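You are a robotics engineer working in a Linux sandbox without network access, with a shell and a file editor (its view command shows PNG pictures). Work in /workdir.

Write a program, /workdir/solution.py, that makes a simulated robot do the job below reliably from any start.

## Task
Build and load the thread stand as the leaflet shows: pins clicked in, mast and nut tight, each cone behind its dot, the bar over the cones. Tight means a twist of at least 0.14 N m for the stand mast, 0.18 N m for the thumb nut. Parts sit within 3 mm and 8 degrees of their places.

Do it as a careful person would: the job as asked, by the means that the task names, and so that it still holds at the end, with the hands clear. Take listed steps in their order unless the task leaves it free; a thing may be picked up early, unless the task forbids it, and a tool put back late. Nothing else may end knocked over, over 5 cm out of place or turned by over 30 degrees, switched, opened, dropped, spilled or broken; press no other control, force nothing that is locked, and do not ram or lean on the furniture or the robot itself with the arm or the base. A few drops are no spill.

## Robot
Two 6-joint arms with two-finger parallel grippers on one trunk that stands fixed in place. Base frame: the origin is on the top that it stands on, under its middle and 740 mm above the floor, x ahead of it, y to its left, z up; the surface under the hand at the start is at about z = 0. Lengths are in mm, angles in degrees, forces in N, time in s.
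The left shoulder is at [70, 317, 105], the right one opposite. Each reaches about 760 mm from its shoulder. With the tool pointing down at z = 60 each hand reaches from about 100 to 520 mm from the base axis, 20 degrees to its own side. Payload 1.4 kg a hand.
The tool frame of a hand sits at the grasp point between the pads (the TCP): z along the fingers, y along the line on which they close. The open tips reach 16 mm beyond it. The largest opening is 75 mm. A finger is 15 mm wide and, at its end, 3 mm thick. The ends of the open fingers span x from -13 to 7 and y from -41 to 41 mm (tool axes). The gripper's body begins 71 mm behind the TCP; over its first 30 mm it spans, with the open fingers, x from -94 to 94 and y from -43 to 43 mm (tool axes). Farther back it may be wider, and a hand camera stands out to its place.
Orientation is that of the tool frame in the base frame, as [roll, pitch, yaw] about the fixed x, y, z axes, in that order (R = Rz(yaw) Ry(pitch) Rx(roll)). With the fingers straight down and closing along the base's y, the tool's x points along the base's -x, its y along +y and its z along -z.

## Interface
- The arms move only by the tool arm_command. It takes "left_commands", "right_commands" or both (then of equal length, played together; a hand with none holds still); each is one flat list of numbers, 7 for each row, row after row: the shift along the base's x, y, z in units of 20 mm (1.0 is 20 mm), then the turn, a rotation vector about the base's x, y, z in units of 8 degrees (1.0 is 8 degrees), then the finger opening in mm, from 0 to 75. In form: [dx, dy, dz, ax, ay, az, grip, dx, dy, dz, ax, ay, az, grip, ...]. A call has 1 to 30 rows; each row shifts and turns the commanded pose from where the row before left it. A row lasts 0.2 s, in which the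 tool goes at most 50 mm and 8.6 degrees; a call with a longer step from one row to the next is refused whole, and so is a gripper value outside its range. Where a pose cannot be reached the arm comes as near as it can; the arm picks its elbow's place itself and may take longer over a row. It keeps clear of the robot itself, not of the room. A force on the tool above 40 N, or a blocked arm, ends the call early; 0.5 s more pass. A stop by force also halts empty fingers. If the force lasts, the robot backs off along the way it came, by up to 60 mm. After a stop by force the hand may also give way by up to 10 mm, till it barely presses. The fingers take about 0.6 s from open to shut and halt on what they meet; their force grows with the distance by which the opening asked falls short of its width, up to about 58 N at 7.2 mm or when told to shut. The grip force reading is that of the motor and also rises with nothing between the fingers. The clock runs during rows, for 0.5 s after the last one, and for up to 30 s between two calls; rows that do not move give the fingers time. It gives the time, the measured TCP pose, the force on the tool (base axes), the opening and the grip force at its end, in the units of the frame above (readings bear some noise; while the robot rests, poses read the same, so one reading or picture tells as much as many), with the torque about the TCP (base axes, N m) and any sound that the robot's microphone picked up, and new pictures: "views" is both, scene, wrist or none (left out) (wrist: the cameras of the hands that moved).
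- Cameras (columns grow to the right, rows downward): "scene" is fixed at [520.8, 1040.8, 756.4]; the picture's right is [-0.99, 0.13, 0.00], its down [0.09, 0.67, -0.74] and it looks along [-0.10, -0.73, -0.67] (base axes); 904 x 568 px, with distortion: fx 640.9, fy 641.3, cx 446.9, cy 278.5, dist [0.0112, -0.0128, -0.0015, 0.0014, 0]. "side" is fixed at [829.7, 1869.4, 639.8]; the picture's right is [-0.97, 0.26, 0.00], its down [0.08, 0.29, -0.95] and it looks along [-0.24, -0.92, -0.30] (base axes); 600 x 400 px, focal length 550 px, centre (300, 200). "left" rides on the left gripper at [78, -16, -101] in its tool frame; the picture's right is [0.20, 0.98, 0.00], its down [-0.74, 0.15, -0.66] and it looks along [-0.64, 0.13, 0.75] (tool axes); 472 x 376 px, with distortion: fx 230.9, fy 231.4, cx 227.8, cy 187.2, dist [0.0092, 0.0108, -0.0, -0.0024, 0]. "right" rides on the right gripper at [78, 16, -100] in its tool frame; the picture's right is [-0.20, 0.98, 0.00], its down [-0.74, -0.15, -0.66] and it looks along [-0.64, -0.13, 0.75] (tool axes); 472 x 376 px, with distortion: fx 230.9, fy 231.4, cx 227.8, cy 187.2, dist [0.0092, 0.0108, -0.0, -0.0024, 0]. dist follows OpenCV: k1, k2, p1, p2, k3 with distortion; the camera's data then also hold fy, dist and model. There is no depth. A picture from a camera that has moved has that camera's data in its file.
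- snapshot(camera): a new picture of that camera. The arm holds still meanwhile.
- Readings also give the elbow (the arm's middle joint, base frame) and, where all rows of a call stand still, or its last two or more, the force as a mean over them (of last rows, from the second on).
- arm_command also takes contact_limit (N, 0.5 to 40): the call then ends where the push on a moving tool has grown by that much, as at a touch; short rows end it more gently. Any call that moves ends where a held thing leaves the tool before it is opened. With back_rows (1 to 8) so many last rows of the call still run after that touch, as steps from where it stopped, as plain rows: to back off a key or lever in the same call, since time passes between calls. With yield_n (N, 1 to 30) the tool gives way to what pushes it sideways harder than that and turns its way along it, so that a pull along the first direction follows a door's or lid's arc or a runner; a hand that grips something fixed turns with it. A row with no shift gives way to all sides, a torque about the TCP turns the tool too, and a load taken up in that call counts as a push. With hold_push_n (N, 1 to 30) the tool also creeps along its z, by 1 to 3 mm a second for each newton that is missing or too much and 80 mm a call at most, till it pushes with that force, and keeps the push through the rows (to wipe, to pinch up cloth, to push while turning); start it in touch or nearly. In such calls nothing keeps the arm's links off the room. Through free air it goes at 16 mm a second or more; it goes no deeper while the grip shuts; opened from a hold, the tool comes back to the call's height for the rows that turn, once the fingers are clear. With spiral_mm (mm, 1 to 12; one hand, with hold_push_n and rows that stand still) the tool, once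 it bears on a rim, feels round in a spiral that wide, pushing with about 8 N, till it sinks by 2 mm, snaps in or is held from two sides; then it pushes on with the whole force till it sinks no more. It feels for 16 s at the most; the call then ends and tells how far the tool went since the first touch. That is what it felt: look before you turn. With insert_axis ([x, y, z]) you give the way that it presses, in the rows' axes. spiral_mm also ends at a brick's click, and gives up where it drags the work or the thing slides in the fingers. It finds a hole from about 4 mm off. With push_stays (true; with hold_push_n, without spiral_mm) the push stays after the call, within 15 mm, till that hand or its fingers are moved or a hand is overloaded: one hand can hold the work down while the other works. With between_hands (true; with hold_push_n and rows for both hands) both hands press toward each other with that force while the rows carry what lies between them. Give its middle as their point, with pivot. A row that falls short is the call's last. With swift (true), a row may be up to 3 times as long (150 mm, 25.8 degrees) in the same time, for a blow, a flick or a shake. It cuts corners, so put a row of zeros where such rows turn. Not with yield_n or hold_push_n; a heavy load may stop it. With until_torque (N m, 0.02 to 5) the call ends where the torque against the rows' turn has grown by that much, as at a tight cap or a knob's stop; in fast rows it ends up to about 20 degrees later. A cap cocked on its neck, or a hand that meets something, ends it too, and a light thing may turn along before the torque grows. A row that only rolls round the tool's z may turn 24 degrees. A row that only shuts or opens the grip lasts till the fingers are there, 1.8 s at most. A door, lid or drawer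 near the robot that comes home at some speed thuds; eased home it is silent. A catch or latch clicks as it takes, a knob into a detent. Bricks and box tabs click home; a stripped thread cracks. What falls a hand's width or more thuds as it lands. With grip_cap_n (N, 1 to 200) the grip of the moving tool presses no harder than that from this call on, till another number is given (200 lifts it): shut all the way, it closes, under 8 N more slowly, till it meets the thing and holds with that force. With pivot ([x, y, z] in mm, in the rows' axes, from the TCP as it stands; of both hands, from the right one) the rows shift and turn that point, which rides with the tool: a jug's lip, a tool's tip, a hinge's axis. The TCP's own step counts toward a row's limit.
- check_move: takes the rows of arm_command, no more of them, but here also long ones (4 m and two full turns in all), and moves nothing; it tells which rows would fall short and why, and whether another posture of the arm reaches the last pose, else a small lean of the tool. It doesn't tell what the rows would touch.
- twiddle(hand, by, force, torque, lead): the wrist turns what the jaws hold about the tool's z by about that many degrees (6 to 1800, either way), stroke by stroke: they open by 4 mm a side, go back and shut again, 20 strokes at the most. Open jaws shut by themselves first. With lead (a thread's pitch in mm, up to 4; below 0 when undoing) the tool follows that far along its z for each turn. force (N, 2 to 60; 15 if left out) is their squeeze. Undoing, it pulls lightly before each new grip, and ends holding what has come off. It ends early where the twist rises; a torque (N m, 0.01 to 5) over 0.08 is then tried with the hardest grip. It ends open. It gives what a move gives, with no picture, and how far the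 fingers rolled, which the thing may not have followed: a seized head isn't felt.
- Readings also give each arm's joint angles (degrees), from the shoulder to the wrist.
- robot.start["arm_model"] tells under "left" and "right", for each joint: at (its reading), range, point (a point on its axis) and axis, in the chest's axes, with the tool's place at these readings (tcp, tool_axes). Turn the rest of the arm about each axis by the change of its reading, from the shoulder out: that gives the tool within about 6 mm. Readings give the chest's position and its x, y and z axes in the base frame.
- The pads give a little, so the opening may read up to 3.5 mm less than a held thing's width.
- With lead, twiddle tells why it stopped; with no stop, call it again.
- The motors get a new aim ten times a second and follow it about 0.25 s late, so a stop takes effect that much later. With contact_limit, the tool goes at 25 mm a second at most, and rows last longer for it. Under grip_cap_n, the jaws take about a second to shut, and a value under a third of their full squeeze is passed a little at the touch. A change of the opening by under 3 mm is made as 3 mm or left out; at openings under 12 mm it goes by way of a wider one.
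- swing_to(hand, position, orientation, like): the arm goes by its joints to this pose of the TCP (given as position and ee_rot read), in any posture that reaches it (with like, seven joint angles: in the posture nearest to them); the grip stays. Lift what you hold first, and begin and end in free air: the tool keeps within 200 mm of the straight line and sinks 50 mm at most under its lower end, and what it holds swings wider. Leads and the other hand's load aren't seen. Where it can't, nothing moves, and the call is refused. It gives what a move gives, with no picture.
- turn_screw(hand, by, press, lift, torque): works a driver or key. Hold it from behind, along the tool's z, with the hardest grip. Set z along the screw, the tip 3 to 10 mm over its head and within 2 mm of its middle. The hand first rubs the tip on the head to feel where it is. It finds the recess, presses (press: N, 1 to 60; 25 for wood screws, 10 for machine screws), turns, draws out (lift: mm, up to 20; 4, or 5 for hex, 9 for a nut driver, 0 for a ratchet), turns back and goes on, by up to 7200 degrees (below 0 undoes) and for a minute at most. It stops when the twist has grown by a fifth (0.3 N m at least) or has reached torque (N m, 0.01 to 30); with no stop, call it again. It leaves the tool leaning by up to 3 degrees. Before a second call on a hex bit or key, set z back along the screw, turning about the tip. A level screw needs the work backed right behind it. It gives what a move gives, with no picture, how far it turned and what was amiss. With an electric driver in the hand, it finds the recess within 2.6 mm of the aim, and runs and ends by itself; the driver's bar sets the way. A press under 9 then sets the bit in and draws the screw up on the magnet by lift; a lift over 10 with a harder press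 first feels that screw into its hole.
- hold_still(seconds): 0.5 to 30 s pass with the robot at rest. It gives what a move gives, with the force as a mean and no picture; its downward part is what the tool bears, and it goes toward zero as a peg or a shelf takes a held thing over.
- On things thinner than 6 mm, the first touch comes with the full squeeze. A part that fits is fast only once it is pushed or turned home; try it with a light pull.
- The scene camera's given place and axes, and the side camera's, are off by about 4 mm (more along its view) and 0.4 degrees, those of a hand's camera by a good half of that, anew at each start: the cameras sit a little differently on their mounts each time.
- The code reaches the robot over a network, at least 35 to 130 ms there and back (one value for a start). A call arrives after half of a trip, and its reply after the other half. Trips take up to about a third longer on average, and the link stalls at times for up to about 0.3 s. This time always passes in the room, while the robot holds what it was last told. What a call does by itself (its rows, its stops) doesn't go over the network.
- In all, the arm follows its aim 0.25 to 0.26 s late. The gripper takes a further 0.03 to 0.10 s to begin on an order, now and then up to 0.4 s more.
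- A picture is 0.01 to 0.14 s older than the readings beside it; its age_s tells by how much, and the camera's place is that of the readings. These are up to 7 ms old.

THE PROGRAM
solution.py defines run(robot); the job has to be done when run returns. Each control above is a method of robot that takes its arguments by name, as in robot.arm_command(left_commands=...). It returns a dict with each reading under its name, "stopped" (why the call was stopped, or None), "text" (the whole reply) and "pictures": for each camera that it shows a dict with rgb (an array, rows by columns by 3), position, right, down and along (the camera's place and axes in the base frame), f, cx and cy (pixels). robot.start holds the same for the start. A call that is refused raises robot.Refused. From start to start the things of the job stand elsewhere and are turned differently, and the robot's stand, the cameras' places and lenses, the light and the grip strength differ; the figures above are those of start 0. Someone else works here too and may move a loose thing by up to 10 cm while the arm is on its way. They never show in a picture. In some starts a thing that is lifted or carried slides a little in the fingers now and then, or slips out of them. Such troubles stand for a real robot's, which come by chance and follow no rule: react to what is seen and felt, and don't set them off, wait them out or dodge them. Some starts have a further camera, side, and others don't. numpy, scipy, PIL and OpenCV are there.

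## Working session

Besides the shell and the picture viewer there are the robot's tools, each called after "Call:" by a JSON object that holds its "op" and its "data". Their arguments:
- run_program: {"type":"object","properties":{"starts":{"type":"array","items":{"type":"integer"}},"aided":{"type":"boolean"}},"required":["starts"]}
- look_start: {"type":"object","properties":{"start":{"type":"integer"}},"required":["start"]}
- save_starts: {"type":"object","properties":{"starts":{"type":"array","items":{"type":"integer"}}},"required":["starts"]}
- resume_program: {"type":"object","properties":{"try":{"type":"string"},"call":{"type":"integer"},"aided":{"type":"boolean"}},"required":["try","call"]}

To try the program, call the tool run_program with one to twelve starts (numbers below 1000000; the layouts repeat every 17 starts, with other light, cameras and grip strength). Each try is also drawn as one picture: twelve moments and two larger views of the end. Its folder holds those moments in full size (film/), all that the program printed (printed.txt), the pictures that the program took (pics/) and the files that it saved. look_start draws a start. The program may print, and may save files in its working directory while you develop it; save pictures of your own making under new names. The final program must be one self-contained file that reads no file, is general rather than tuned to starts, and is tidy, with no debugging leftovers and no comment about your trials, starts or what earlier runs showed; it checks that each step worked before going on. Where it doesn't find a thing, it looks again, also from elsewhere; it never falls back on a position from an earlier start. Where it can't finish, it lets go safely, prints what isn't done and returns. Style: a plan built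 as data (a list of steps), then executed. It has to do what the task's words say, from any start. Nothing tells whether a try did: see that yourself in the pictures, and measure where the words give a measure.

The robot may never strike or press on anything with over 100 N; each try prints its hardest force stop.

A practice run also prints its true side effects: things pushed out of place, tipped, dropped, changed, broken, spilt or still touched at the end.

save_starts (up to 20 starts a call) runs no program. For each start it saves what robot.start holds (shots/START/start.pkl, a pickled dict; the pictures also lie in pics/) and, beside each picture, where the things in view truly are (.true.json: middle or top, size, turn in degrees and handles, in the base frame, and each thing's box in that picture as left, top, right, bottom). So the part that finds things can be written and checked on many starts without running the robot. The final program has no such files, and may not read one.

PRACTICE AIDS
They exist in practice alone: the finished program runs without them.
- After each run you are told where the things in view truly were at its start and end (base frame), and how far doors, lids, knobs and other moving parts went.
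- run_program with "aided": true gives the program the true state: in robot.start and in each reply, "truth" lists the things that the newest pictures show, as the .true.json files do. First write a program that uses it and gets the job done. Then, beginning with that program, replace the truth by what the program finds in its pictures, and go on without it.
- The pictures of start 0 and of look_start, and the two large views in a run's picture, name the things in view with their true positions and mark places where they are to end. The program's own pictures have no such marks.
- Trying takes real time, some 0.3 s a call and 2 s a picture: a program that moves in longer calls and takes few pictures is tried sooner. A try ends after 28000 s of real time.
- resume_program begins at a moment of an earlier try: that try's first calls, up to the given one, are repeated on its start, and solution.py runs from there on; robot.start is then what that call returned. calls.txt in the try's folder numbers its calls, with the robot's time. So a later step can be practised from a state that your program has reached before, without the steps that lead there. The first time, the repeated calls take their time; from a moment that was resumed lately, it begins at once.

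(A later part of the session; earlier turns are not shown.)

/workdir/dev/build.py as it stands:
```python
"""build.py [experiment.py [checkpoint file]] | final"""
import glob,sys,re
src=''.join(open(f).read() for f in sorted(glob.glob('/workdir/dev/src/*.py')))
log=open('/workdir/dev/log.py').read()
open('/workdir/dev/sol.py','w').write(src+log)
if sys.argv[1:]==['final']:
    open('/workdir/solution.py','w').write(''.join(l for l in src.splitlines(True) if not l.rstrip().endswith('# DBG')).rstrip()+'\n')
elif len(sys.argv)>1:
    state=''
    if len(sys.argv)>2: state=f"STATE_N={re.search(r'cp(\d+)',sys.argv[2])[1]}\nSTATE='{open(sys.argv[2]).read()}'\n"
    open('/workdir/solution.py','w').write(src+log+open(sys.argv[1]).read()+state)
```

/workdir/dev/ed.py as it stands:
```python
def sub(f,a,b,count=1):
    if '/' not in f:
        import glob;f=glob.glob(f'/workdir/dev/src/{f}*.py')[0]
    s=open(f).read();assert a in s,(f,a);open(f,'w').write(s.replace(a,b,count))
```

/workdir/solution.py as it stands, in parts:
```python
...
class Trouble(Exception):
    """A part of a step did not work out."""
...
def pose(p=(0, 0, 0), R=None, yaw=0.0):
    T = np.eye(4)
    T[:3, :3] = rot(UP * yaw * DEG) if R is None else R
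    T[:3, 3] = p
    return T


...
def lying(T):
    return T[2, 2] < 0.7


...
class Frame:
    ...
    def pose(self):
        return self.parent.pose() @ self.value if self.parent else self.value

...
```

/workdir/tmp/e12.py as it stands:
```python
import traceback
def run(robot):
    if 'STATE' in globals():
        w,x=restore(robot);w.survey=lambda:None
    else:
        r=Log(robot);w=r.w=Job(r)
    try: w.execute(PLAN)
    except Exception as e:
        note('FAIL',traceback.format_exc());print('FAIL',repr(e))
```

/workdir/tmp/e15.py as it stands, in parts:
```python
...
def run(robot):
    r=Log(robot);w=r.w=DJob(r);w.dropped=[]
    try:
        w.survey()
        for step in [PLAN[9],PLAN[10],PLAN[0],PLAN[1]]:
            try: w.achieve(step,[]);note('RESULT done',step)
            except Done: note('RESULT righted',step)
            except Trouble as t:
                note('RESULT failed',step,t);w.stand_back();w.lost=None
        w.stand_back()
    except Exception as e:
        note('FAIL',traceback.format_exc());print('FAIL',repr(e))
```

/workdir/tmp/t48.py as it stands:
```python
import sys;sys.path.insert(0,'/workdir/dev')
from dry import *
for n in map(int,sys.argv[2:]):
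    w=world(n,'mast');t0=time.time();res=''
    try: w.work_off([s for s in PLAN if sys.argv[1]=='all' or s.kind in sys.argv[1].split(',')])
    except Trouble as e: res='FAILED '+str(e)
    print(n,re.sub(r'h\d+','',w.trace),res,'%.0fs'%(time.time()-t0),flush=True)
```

```bash
cd /workdir && python3 - <<'E'
import sys;sys.path.insert(0,'dev')
from ed import sub
sub('90','''        parts = [t for t in parts if lying(t.pose())][:1] or parts
''','''        parts = [t for t in parts if lying(t.pose())][:1] or parts
        if not parts:
            raise Trouble(f"there is no {step.kind} left")
''')
E
sed -i 's/for step in \[PLAN\[9\],PLAN\[10\],PLAN\[0\],PLAN\[1\]\]:/for step in [PLAN[9],PLAN[10],PLAN[11]]:/' tmp/e15.py
python3 dev/build.py tmp/e15.py; python3 dev/lint.py solution.py; export OMP_NUM_THREADS=1; python3 tmp/t48.py all 13 14  > tmp/o1.txt 2>&1 & python3 tmp/t48.py all 15 16 > tmp/o2.txt 2>&1; wait; cat tmp/o1.txt tmp/o2.txt | cut -c1-220
```

```text
undefined STATE_N 2471
undefined STATE 2471
13  r25/4 l15/6 r15/5 r10/4 r15/6 l15/6 r15/5 r35/1 r25/5 r20/6> l35/4 r30/3 r30/5 r20/6 l40/7> r35/5 r35/7 l45/6  21s
14  r25/4 r15/6 r15/5 r10/4 r15/6 r20/6 l40/3 r5/4 r20/4 r20/1 r30/2 r20/6 r20/6 r35/5 r35/8 r45/8  19s
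15  r25/4 l15/6 r15/5 r10/4 r15/6 l15/6 r15/6 r45/-4> r35/1 r15/6 r20/6> l35/4 r30/3 r30/5 r20/6 r30/4 r35/6 r45/7  22s
16  r25/4 l15/6 r15/5 r10/4 r20/6 l15/6 l35/3 r35/1 r15/6 r20/6> l35/4 r30/3 r30/5 r20/6 r35/5 r35/6 l45/6  21s
```

Call:
{"op": "run_program", "data": {"starts": [0,2,5,8,14,16]}}

```text
start 0: the program ran to its end; ended at 261 s after 153 calls; force stops 0; side effects: none; picture: runs/024_start0/film.png
truly, at the start (base frame, mm): cone holder middle [445.0, 404.0, 20.0], turned -130.0 degrees; overlock cone middle [318.0, -1.0, 54.0], turned -139.0 degrees; cone holder middle [398.0, 628.0, 20.0], turned -33.0 degrees; overlock cone middle [222.0, 66.0, 54.0], turned -161.0 degrees; cone holder middle [634.0, 375.0, 20.0], turned -45.0 degrees; overlock cone middle [260.0, -102.0, 54.0], turned -154.0 degrees; cone holder middle [609.0, 518.0, 20.0], turned 154.0 degrees; overlock cone middle [128.0, 20.0, 54.0], turned -123.0 degrees; guide bar middle [126.0, 183.0, 5.0], turned -129.0 degrees; pin cushion middle [752.0, 439.0, 17.0], turned 7.0 degrees; spool pin middle [414.0, 479.0, 51.0], turned -143.0 degrees; spool pin middle [376.0, 450.0, 51.0], turned -143.0 degrees; spool pin middle [338.0, 421.0, 51.0], turned -143.0 degrees; spool pin middle [299.0, 392.0, 51.0], turned -143.0 degrees; stand mast middle [255.0, 358.0, 103.0], turned -143.0 degrees; thumb nut middle [347.0, 316.0, 9.0], turned -27.0 degrees
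truly, at the end (base frame, mm): cone holder middle [445.0, 404.0, 20.0], turned -130.0 degrees; overlock cone middle [176.0, -167.0, 54.0], turned -107.0 degrees; cone holder middle [398.0, 628.0, 20.0], turned -33.0 degrees; overlock cone middle [433.0, -208.0, 54.0], turned 124.0 degrees; cone holder middle [634.0, 375.0, 20.0], turned -45.0 degrees; overlock cone middle [210.0, -348.0, 54.0], turned 179.0 degrees; cone holder middle [609.0, 518.0, 20.0], turned 154.0 degrees; overlock cone middle [128.0, 20.0, 54.0], turned -123.0 degrees; guide bar middle [126.0, 183.0, 5.0], turned -129.0 degrees; pin cushion middle [752.0, 439.0, 17.0], turned 7.0 degrees; spool pin middle [414.0, 479.0, 51.0], turned -143.0 degrees; spool pin middle [376.0, 450.0, 51.0], turned -143.0 degrees; spool pin middle [338.0, 421.0, 51.0], turned -143.0 degrees; spool pin middle [299.0, 392.0, 51.0], turned -143.0 degrees; stand mast middle [255.0, 358.0, 103.0], turned -143.0 degrees; thumb nut middle [347.0, 316.0, 9.0], turned -27.0 degrees

start 2: the program ran to its end; ended at 254 s after 150 calls; force stops 0; side effects: none; picture: runs/024_start2/film.png
truly, at the start (base frame, mm): cone holder middle [163.0, 63.0, 20.0], turned 41.0 degrees; overlock cone middle [443.0, -399.0, 54.0], turned -102.0 degrees; cone holder middle [376.0, 267.0, 20.0], turned -22.0 degrees; overlock cone middle [338.0, -405.0, 54.0], turned -117.0 degrees; cone holder middle [538.0, 300.0, 20.0], turned -117.0 degrees; overlock cone middle [470.0, -503.0, 54.0], turned -56.0 degrees; cone holder middle [472.0, 124.0, 20.0], turned -67.0 degrees; overlock cone middle [379.0, -496.0, 54.0], turned -75.0 degrees; guide bar middle [253.0, -398.0, 5.0], turned -99.0 degrees;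 pin cushion middle [194.0, 163.0, 17.0], turned 149.0 degrees; spool pin middle [313.0, 143.0, 51.0], turned -101.0 degrees; spool pin middle [304.0, 96.0, 51.0], turned -101.0 degrees; spool pin middle [295.0, 49.0, 51.0], turned -101.0 degrees; spool pin middle [287.0, 2.0, 51.0], turned -101.0 degrees; stand mast middle [276.0, -53.0, 103.0], turned -101.0 degrees; thumb nut middle [315.0, -142.0, 9.0], turned -124.0 degrees
truly, at the end (base frame, mm): cone holder middle [163.0, 63.0, 20.0], turned 41.0 degrees; overlock cone middle [533.0, 184.0, 54.0], turned -30.0 degrees; cone holder middle [376.0, 267.0, 20.0], turned -22.0 degrees; overlock cone middle [288.0, 240.0, 54.0], turned -69.0 degrees; cone holder middle [538.0, 300.0, 20.0], turned -117.0 degrees; overlock cone middle [244.0, 358.0, 54.0], turned 99.0 degrees; cone holder middle [472.0, 124.0, 20.0], turned -67.0 degrees; overlock cone middle [379.0, -496.0, 54.0], turned -75.0 degrees; guide bar middle [253.0, -398.0, 5.0], turned -99.0 degrees; pin cushion middle [194.0, 163.0, 17.0], turned 149.0 degrees; spool pin middle [313.0, 143.0, 51.0], turned -101.0 degrees; spool pin middle [304.0, 96.0, 51.0], turned -101.0 degrees; spool pin middle [295.0, 49.0, 51.0], turned -101.0 degrees; spool pin middle [287.0, 2.0, 51.0], turned -101.0 degrees; stand mast middle [276.0, -53.0, 103.0], turned -101.0 degrees; thumb nut middle [315.0, -142.0, 9.0], turned -124.0 degrees

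start 5: the program ran to its end; ended at 171 s after 96 calls; force stops 0; side effects: none; picture: runs/024_start5/film.png
truly, at the start (base frame, mm): cone holder middle [169.0, -78.0, 20.0], turned 17.0 degrees; overlock cone middle [569.0, -320.0, 54.0], turned -79.0 degrees; cone holder middle [218.0, 361.0, 20.0], turned 58.0 degrees; overlock cone middle [388.0, -347.0, 54.0], turned -101.0 degrees; cone holder middle [422.0, 201.0, 20.0], turned 60.0 degrees; overlock cone middle [460.0, -487.0, 54.0], turned -125.0 degrees; cone holder middle [371.0, 302.0, 20.0], turned 164.0 degrees; overlock cone middle [339.0, -455.0, 54.0], turned -106.0 degrees; guide bar middle [233.0, -324.0, 5.0], turned -85.0 degrees; pin cushion middle [206.0, 103.0, 17.0], turned -180.0 degrees; spool pin middle [295.0, 196.0, 51.0], turned -96.0 degrees; spool pin middle [290.0, 149.0, 51.0], turned -96.0 degrees; spool pin middle [285.0, 101.0, 51.0], turned -96.0 degrees; spool pin middle [279.0, 53.0, 51.0], turned -96.0 degrees; stand mast middle [273.0, -3.0, 103.0], turned -96.0 degrees; thumb nut middle [265.0, -98.0, 9.0], turned -80.0 degrees
truly, at the end (base frame, mm): cone holder middle [169.0, -78.0, 20.0], turned 17.0 degrees; overlock cone middle [553.0, 215.0, 54.0], turned 94.0 degrees; cone holder middle [218.0, 361.0, 20.0], turned 58.0 degrees; overlock cone middle [176.0, 206.0, 54.0], turned -58.0 degrees; cone holder middle [422.0, 201.0, 20.0], turned 60.0 degrees; overlock cone middle [453.0, -375.0, 54.0], turned -73.0 degrees; cone holder middle [371.0, 302.0, 20.0], turned 164.0 degrees; overlock cone middle [339.0, -455.0, 54.0], turned -106.0 degrees; guide bar middle [231.0, -324.0, 5.0], turned -84.0 degrees; pin cushion middle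 [206.0, 103.0, 17.0], turned -180.0 degrees; spool pin middle [295.0, 196.0, 51.0], turned -96.0 degrees; spool pin middle [290.0, 149.0, 51.0], turned -96.0 degrees; spool pin middle [285.0, 101.0, 51.0], turned -96.0 degrees; spool pin middle [279.0, 53.0, 51.0], turned -96.0 degrees; stand mast middle [273.0, -3.0, 103.0], turned -96.0 degrees; thumb nut middle [265.0, -98.0, 9.0], turned -80.0 degrees

start 8: the program ran to its end; ended at 317 s after 182 calls; force stops 0; side effects: none; picture: runs/024_start8/film.png
truly, at the start (base frame, mm): cone holder middle [274.0, 147.0, 20.0], turned 1.0 degrees; overlock cone middle [452.0, -244.0, 54.0], turned -85.0 degrees; cone holder middle [413.0, 436.0, 20.0], turned -77.0 degrees; overlock cone middle [345.0, -233.0, 54.0], turned -91.0 degrees; cone holder middle [591.0, 161.0, 20.0], turned -176.0 degrees; overlock cone middle [480.0, -376.0, 54.0], turned -92.0 degrees; cone holder middle [334.0, 328.0, 20.0], turned -54.0 degrees; overlock cone middle [347.0, -360.0, 54.0], turned -67.0 degrees; guide bar middle [252.0, -241.0, 5.0], turned 92.0 degrees; pin cushion middle [440.0, 278.0, 17.0], turned 134.0 degrees; spool pin middle [187.0, 140.0, 51.0], turned -100.0 degrees; spool pin middle [179.0, 93.0, 51.0], turned -100.0 degrees; spool pin middle [171.0, 46.0, 51.0], turned -100.0 degrees; spool pin middle [163.0, -2.0, 51.0], turned -100.0 degrees; stand mast middle [153.0, -57.0, 103.0], turned -100.0 degrees; thumb nut middle [304.0, -27.0, 9.0], turned -80.0 degrees
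truly, at the end (base frame, mm): cone holder middle [274.0, 147.0, 20.0], turned 1.0 degrees; overlock cone middle [364.0, -258.0, 54.0], turned -166.0 degrees; cone holder middle [413.0, 436.0, 20.0], turned -77.0 degrees; overlock cone middle [566.0, 338.0, 54.0], turned -143.0 degrees; cone holder middle [591.0, 161.0, 20.0], turned -176.0 degrees; overlock cone middle [127.0, 196.0, 24.0], turned -171.0 degrees; cone holder middle [334.0, 328.0, 20.0], turned -54.0 degrees; overlock cone middle [347.0, -360.0, 54.0], turned -67.0 degrees; guide bar middle [252.0, -241.0, 5.0], turned 92.0 degrees; pin cushion middle [440.0, 278.0, 17.0], turned 134.0 degrees; spool pin middle [187.0, 136.0, 51.0], turned -98.0 degrees; spool pin middle [179.0, 93.0, 51.0], turned -100.0 degrees; spool pin middle [171.0, 45.0, 51.0], turned -100.0 degrees; spool pin middle [163.0, -2.0, 51.0], turned -100.0 degrees; stand mast middle [153.0, -57.0, 103.0], turned -100.0 degrees; thumb nut middle [304.0, -27.0, 9.0], turned -80.0 degrees

start 14: the program ran to its end; ended at 323 s after 167 calls; force stops 0; side effects: none; picture: runs/024_start14/film.png
truly, at the start (base frame, mm): cone holder middle [197.0, -9.0, 20.0], turned -150.0 degrees; overlock cone middle [464.0, -462.0, 54.0], turned -102.0 degrees; cone holder middle [125.0, 165.0, 20.0], turned 40.0 degrees; overlock cone middle [368.0, -452.0, 54.0], turned 109.0 degrees; cone holder middle [437.0, 69.0, 20.0], turned 134.0 degrees; overlock cone middle [438.0, -565.0, 54.0], turned -86.0 degrees; cone holder middle [609.0, 137.0, 20.0], turned 179.0 degrees; overlock cone middle [349.0, -549.0, 54.0], turned -107.0 degrees; guide bar middle [205.0, -416.0, 5.0], turned -83.0 degrees; pin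 cushion middle [303.0, 217.0, 17.0], turned 23.0 degrees; spool pin middle [310.0, 104.0, 51.0], turned -91.0 degrees; spool pin middle [309.0, 56.0, 51.0], turned -91.0 degrees; spool pin middle [309.0, 8.0, 51.0], turned -91.0 degrees; spool pin middle [308.0, -40.0, 51.0], turned -91.0 degrees; stand mast middle [307.0, -96.0, 103.0], turned -91.0 degrees; thumb nut middle [303.0, -249.0, 9.0], turned -70.0 degrees
truly, at the end (base frame, mm): cone holder middle [197.0, -9.0, 20.0], turned -150.0 degrees; overlock cone middle [566.0, 316.0, 54.0], turned 83.0 degrees; cone holder middle [125.0, 165.0, 20.0], turned 40.0 degrees; overlock cone middle [407.0, 157.0, 54.0], turned 91.0 degrees; cone holder middle [437.0, 69.0, 20.0], turned 134.0 degrees; overlock cone middle [131.0, -257.0, 24.0], turned 4.0 degrees; cone holder middle [609.0, 137.0, 20.0], turned 179.0 degrees; overlock cone middle [349.0, -549.0, 54.0], turned -107.0 degrees; guide bar middle [205.0, -417.0, 5.0], turned -83.0 degrees; pin cushion middle [303.0, 217.0, 17.0], turned 23.0 degrees; spool pin middle [310.0, 104.0, 51.0], turned -91.0 degrees; spool pin middle [309.0, 56.0, 51.0], turned -91.0 degrees; spool pin middle [309.0, 8.0, 51.0], turned -91.0 degrees; spool pin middle [308.0, -40.0, 51.0], turned -91.0 degrees; stand mast middle [307.0, -96.0, 103.0], turned -91.0 degrees; thumb nut middle [303.0, -249.0, 9.0], turned -70.0 degrees

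start 16: the program ran to its end; ended at 327 s after 189 calls; force stops 0; side effects: none; picture: runs/024_start16/film.png
truly, at the start (base frame, mm): cone holder middle [182.0, -38.0, 20.0], turned 74.0 degrees; overlock cone middle [487.0, -329.0, 54.0], turned -97.0 degrees; cone holder middle [514.0, 216.0, 20.0], turned -62.0 degrees; overlock cone middle [346.0, -339.0, 54.0], turned -95.0 degrees; cone holder middle [429.0, 157.0, 20.0], turned 97.0 degrees; overlock cone middle [497.0, -437.0, 54.0], turned -104.0 degrees; cone holder middle [298.0, 340.0, 20.0], turned 119.0 degrees; overlock cone middle [357.0, -463.0, 54.0], turned 176.0 degrees; guide bar middle [226.0, -300.0, 5.0], turned -69.0 degrees; pin cushion middle [629.0, 287.0, 17.0], turned -122.0 degrees; spool pin middle [263.0, 216.0, 51.0], turned -88.0 degrees; spool pin middle [265.0, 168.0, 51.0], turned -88.0 degrees; spool pin middle [266.0, 120.0, 51.0], turned -88.0 degrees; spool pin middle [268.0, 72.0, 51.0], turned -88.0 degrees; stand mast middle [270.0, 16.0, 103.0], turned -88.0 degrees; thumb nut middle [322.0, -45.0, 9.0], turned -93.0 degrees
truly, at the end (base frame, mm): cone holder middle [182.0, -38.0, 20.0], turned 74.0 degrees; overlock cone middle [598.0, 213.0, 54.0], turned 145.0 degrees; cone holder middle [514.0, 216.0, 20.0], turned -62.0 degrees; overlock cone middle [226.0, 302.0, 54.0], turned 0.0 degrees; cone holder middle [429.0, 157.0, 20.0], turned 97.0 degrees; overlock cone middle [508.0, 401.0, 54.0], turned -104.0 degrees; cone holder middle [298.0, 340.0, 20.0], turned 119.0 degrees; overlock cone middle [357.0, -464.0, 54.0], turned 178.0 degrees; guide bar middle [226.0, -300.0, 5.0], turned -69.0 degrees; pin cushion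 middle [629.0, 287.0, 17.0], turned -122.0 degrees; spool pin middle [263.0, 216.0, 51.0], turned -88.0 degrees; spool pin middle [265.0, 168.0, 51.0], turned -88.0 degrees; spool pin middle [266.0, 120.0, 51.0], turned -88.0 degrees; spool pin middle [268.0, 72.0, 51.0], turned -88.0 degrees; stand mast middle [270.0, 16.0, 103.0], turned -88.0 degrees; thumb nut middle [304.0, -26.0, 9.0], turned -90.0 degrees
```

```bash
cd /workdir && for s in 0 2 5 8 14 16; do echo == $s; grep -e CARRY -e TROUBLE -e RESULT -e FOUND -e REPLY -e SLID runs/024_start$s/notes.txt | grep -v 'slipped out' | sed -e 's/\]\[.*//' -e 's/the cone at \(.*\) mm along the row/\1/' | cut -c1-110 | awk '!/no arm can bring/ || !seen++' | head -30; done
```

```text
== 0
#8 t20 CARRY green cone 6.17 left 20 300 30 P[494.92 225.59 33.67
#30 t58 FOUND green cone 1 P[203.92 -226.45 28.20
#31 t58 CARRY green cone 3.02 right 115 18 0 P[151.48 -161.37 28.20
#51 t91 CARRY green cone 5.72 right 60 0 0 P[430.78 -211.15 0.00
#70 t119 CARRY green cone 2.49 left 50 300 30 P[492.21 225.32 33.67
#70 t119 RESULT righted 58
#71 t119 CARRY red cone 6.25 left 20 300 20 P[410.30 143.18 33.62
#90 t155 FOUND red cone 0 P[225.87 -171.82 28.21
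#91 t155 CARRY red cone 4.85 left -95 198 180 P[207.22 71.05 28.20
#111 t188 CARRY red cone 4.57 left 60 0 170 P[208.49 -347.85 0.00
#130 t222 CARRY red cone 2.18 left 55 160 20 P[410.40 143.70 33.58
#130 t222 RESULT righted -58
#131 t222 CARRY yellow cone 5.00 left 30 310 40 P[546.89 280.31 33.72
#150 t251 FOUND yellow cone 0 P[175.47 -167.73 0.00
#151 t251 CARRY yellow cone 4.99 left 30 280 40 P[547.01 280.34 33.73
#151 t251 RESULT righted 135
== 2
#8 t15 CARRY green cone 5.59 right 25 340 30 P[440.64 -93.82 33.66
#28 t48 FOUND green cone 0 P[218.19 -171.59 28.20
#29 t48 CARRY green cone 7.88 right 100 18 -18 P[232.45 -202.03 28.20
#47 t77 CARRY green cone 5.96 right 60 0 200 P[288.93 238.32 -0.00
#66 t108 CARRY green cone 3.78 right 40 200 30 P[439.40 -92.25 33.70
#66 t108 RESULT righted 58
#67 t108 CARRY red cone 6.17 right 20 340 10 P[439.38 -208.22 33.70
#86 t145 FOUND red cone 0 P[191.18 -193.90 28.20
#87 t145 CARRY red cone 1.86 right 70 -18 200 P[243.71 355.94 0.00
#106 t179 CARRY red cone 1.25 left 55 170 310 P[439.01 -208.02 33.64
#106 t179 RESULT righted -58
#107 t179 CARRY yellow cone 4.84 right 30 350 40 P[438.88 -14.93 33.62
#126 t214 FOUND yellow cone 0 P[195.48 -169.48 28.19
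#127 t214 CARRY yellow cone 4.78 right 70 0 280 P[531.46 182.18 0.00
#146 t245 CARRY yellow cone 4.96 left 30 220 320 P[439.19 -14.80 33.60
#146 t245 RESULT righted 135
== 5
#10 t19 CARRY green cone 5.52 right 25 350 40 P[440.20 -43.97 33.70
#31 t58 FOUND green cone 0 P[178.52 205.90 0.04
#32 t58 CARRY green cone 5.57 right 25 80 40 P[440.26 -42.58 33.71
#32 t58 RESULT righted 58
#33 t58 CARRY red cone 6.17 right 20 340 20 P[440.18 -158.56 33.70
#53 t95 FOUND red cone 0 P[454.92 -375.36 0.00
#54 t95 CARRY red cone 6.15 right 20 350 20 P[440.03 -158.18 33.71
#54 t95 RESULT righted -58
#55 t95 CARRY yellow cone 0.52 right 30 20 40 P[440.18 34.92 33.71
#73 t129 FOUND yellow cone 0 P[256.98 -293.75 28.21
#74 t129 CARRY yellow cone 6.09 right 70 0 120 P[555.69 213.60 0.00
#92 t160 CARRY yellow cone 5.50 left 25 60 330 P[439.60 34.55 33.73
#92 t160 RESULT righted 135
== 8
#8 t17 CARRY green cone 4.36 right 35 10 40 P[440.30 57.24 33.65
#30 t55 FOUND green cone 1 P[130.58 247.56 28.20
#31 t55 CARRY green cone -12.61 right -50 198 198 P[161.22 275.71 28.20
#43 t80 SLID green cone 0.28 0.94 P[3.17 1.32 -0.98
#50 t87 CARRY green cone 4.45 left 65 -18 110 P[570.80 338.49 -0.00
#70 t121 CARRY green cone 6.18 left 20 110 330 P[438.67 57.67 33.68
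#70 t121 RESULT righted 58
#71 t121 CARRY red cone 5.61 right 25 350 30 P[438.52 -58.30 33.66
#94 t163 FOUND red cone 1 P[129.31 249.65 28.20
#95 t163 TROUBLE no arm can bring the cone to its place
#118 t207 CARRY yellow cone 2.63 right 50 10 50 P[438.82 134.76 33.69
#136 t235 FOUND yellow cone 0 P[481.86 -387.39 28.21
#137 t235 CARRY yellow cone 2.69 right 130 -18 -18 P[229.27 247.33 28.20
#157 t272 CARRY yellow cone 6.27 left 55 0 70 P[363.73 -256.90 -0.00
#171 t303 SLID yellow cone 0.66 0.74 P[0.09 -0.14 -0.11
#171 t303 SLID yellow cone 0.74 0.93 P[2.13 -0.54 -0.33
#178 t309 CARRY yellow cone 2.66 right 50 140 50 P[438.98 135.07 33.69
#178 t309 RESULT righted 135
== 14
#8 t19 CARRY green cone 6.09 right 20 330 20 P[439.58 -139.17 33.68
#28 t56 FOUND green cone 0 P[162.22 -120.90 28.20
#29 t56 CARRY green cone 5.05 left -95 180 162 P[165.44 379.12 28.20
#49 t97 CARRY green cone 6.13 left 65 0 80 P[407.21 158.41 -0.00
#67 t129 CARRY green cone 4.16 right 35 170 20 P[438.46 -141.43 33.70
#67 t129 RESULT righted 58
#68 t129 CARRY red cone 6.13 right 20 320 10 P[438.57 -257.42 33.69
#88 t167 FOUND red cone 0 P[127.19 -202.61 28.21
#89 t167 TROUBLE no arm can bring the cone to its place
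#105 t212 CARRY yellow cone 6.01 right 20 340 40 P[438.60 -64.17 33.69
#124 t247 FOUND yellow cone 0 P[180.01 230.66 28.20
#125 t247 CARRY yellow cone -4.47 right -50 162 180 P[231.36 167.40 28.20
#143 t277 CARRY yellow cone 2.98 left 70 18 100 P[567.22 316.86 -0.00
#163 t315 CARRY yellow cone 4.23 left 35 100 320 P[438.71 -63.86 33.67
#163 t315 RESULT righted 135
== 16
#8 t15 CARRY green cone 5.50 right 25 350 30 P[439.25 -41.68 33.63
#27 t47 FOUND green cone 0 P[339.56 -373.91 28.19
#28 t47 CARRY green cone 5.93 right -95 180 162 P[269.24 -90.72 28.20
#46 t74 CARRY green cone 4.32 right 60 0 240 P[224.90 299.37 -0.00
#66 t113 CARRY green cone 3.93 left 35 200 320 P[438.53 -42.64 33.60
#66 t113 RESULT righted 58
#67 t113 CARRY red cone 6.24 right 20 340 20 P[439.07 -158.70 33.63
#85 t150 FOUND red cone 0 P[278.07 -123.86 28.20
#86 t150 CARRY red cone 4.99 left -95 162 180 P[428.07 252.63 28.20
#107 t189 CARRY red cone 5.05 left 55 0 150 P[510.55 401.07 -0.00
#126 t222 CARRY red cone 2.71 left 50 150 310 P[439.20 -158.15 33.63
#126 t222 RESULT righted -58
#127 t222 CARRY yellow cone 4.32 right 35 0 40 P[438.32 34.96 33.57
#146 t255 FOUND yellow cone 0 P[452.65 -349.49 28.21
#147 t255 CARRY yellow cone 1.31 right 130 18 0 P[245.56 -164.85 28.20
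#165 t283 CARRY yellow cone 1.34 left 70 0 250 P[598.20 211.93 -0.00
#185 t318 CARRY yellow cone 4.82 left 30 350 330 P[438.18 35.14 33.58
#185 t318 RESULT righted 135
```

```bash
cd /workdir && python3 dev/build.py tmp/e12.py && cp solution.py tmp/solution_025.py
```

```text
(no output)
```

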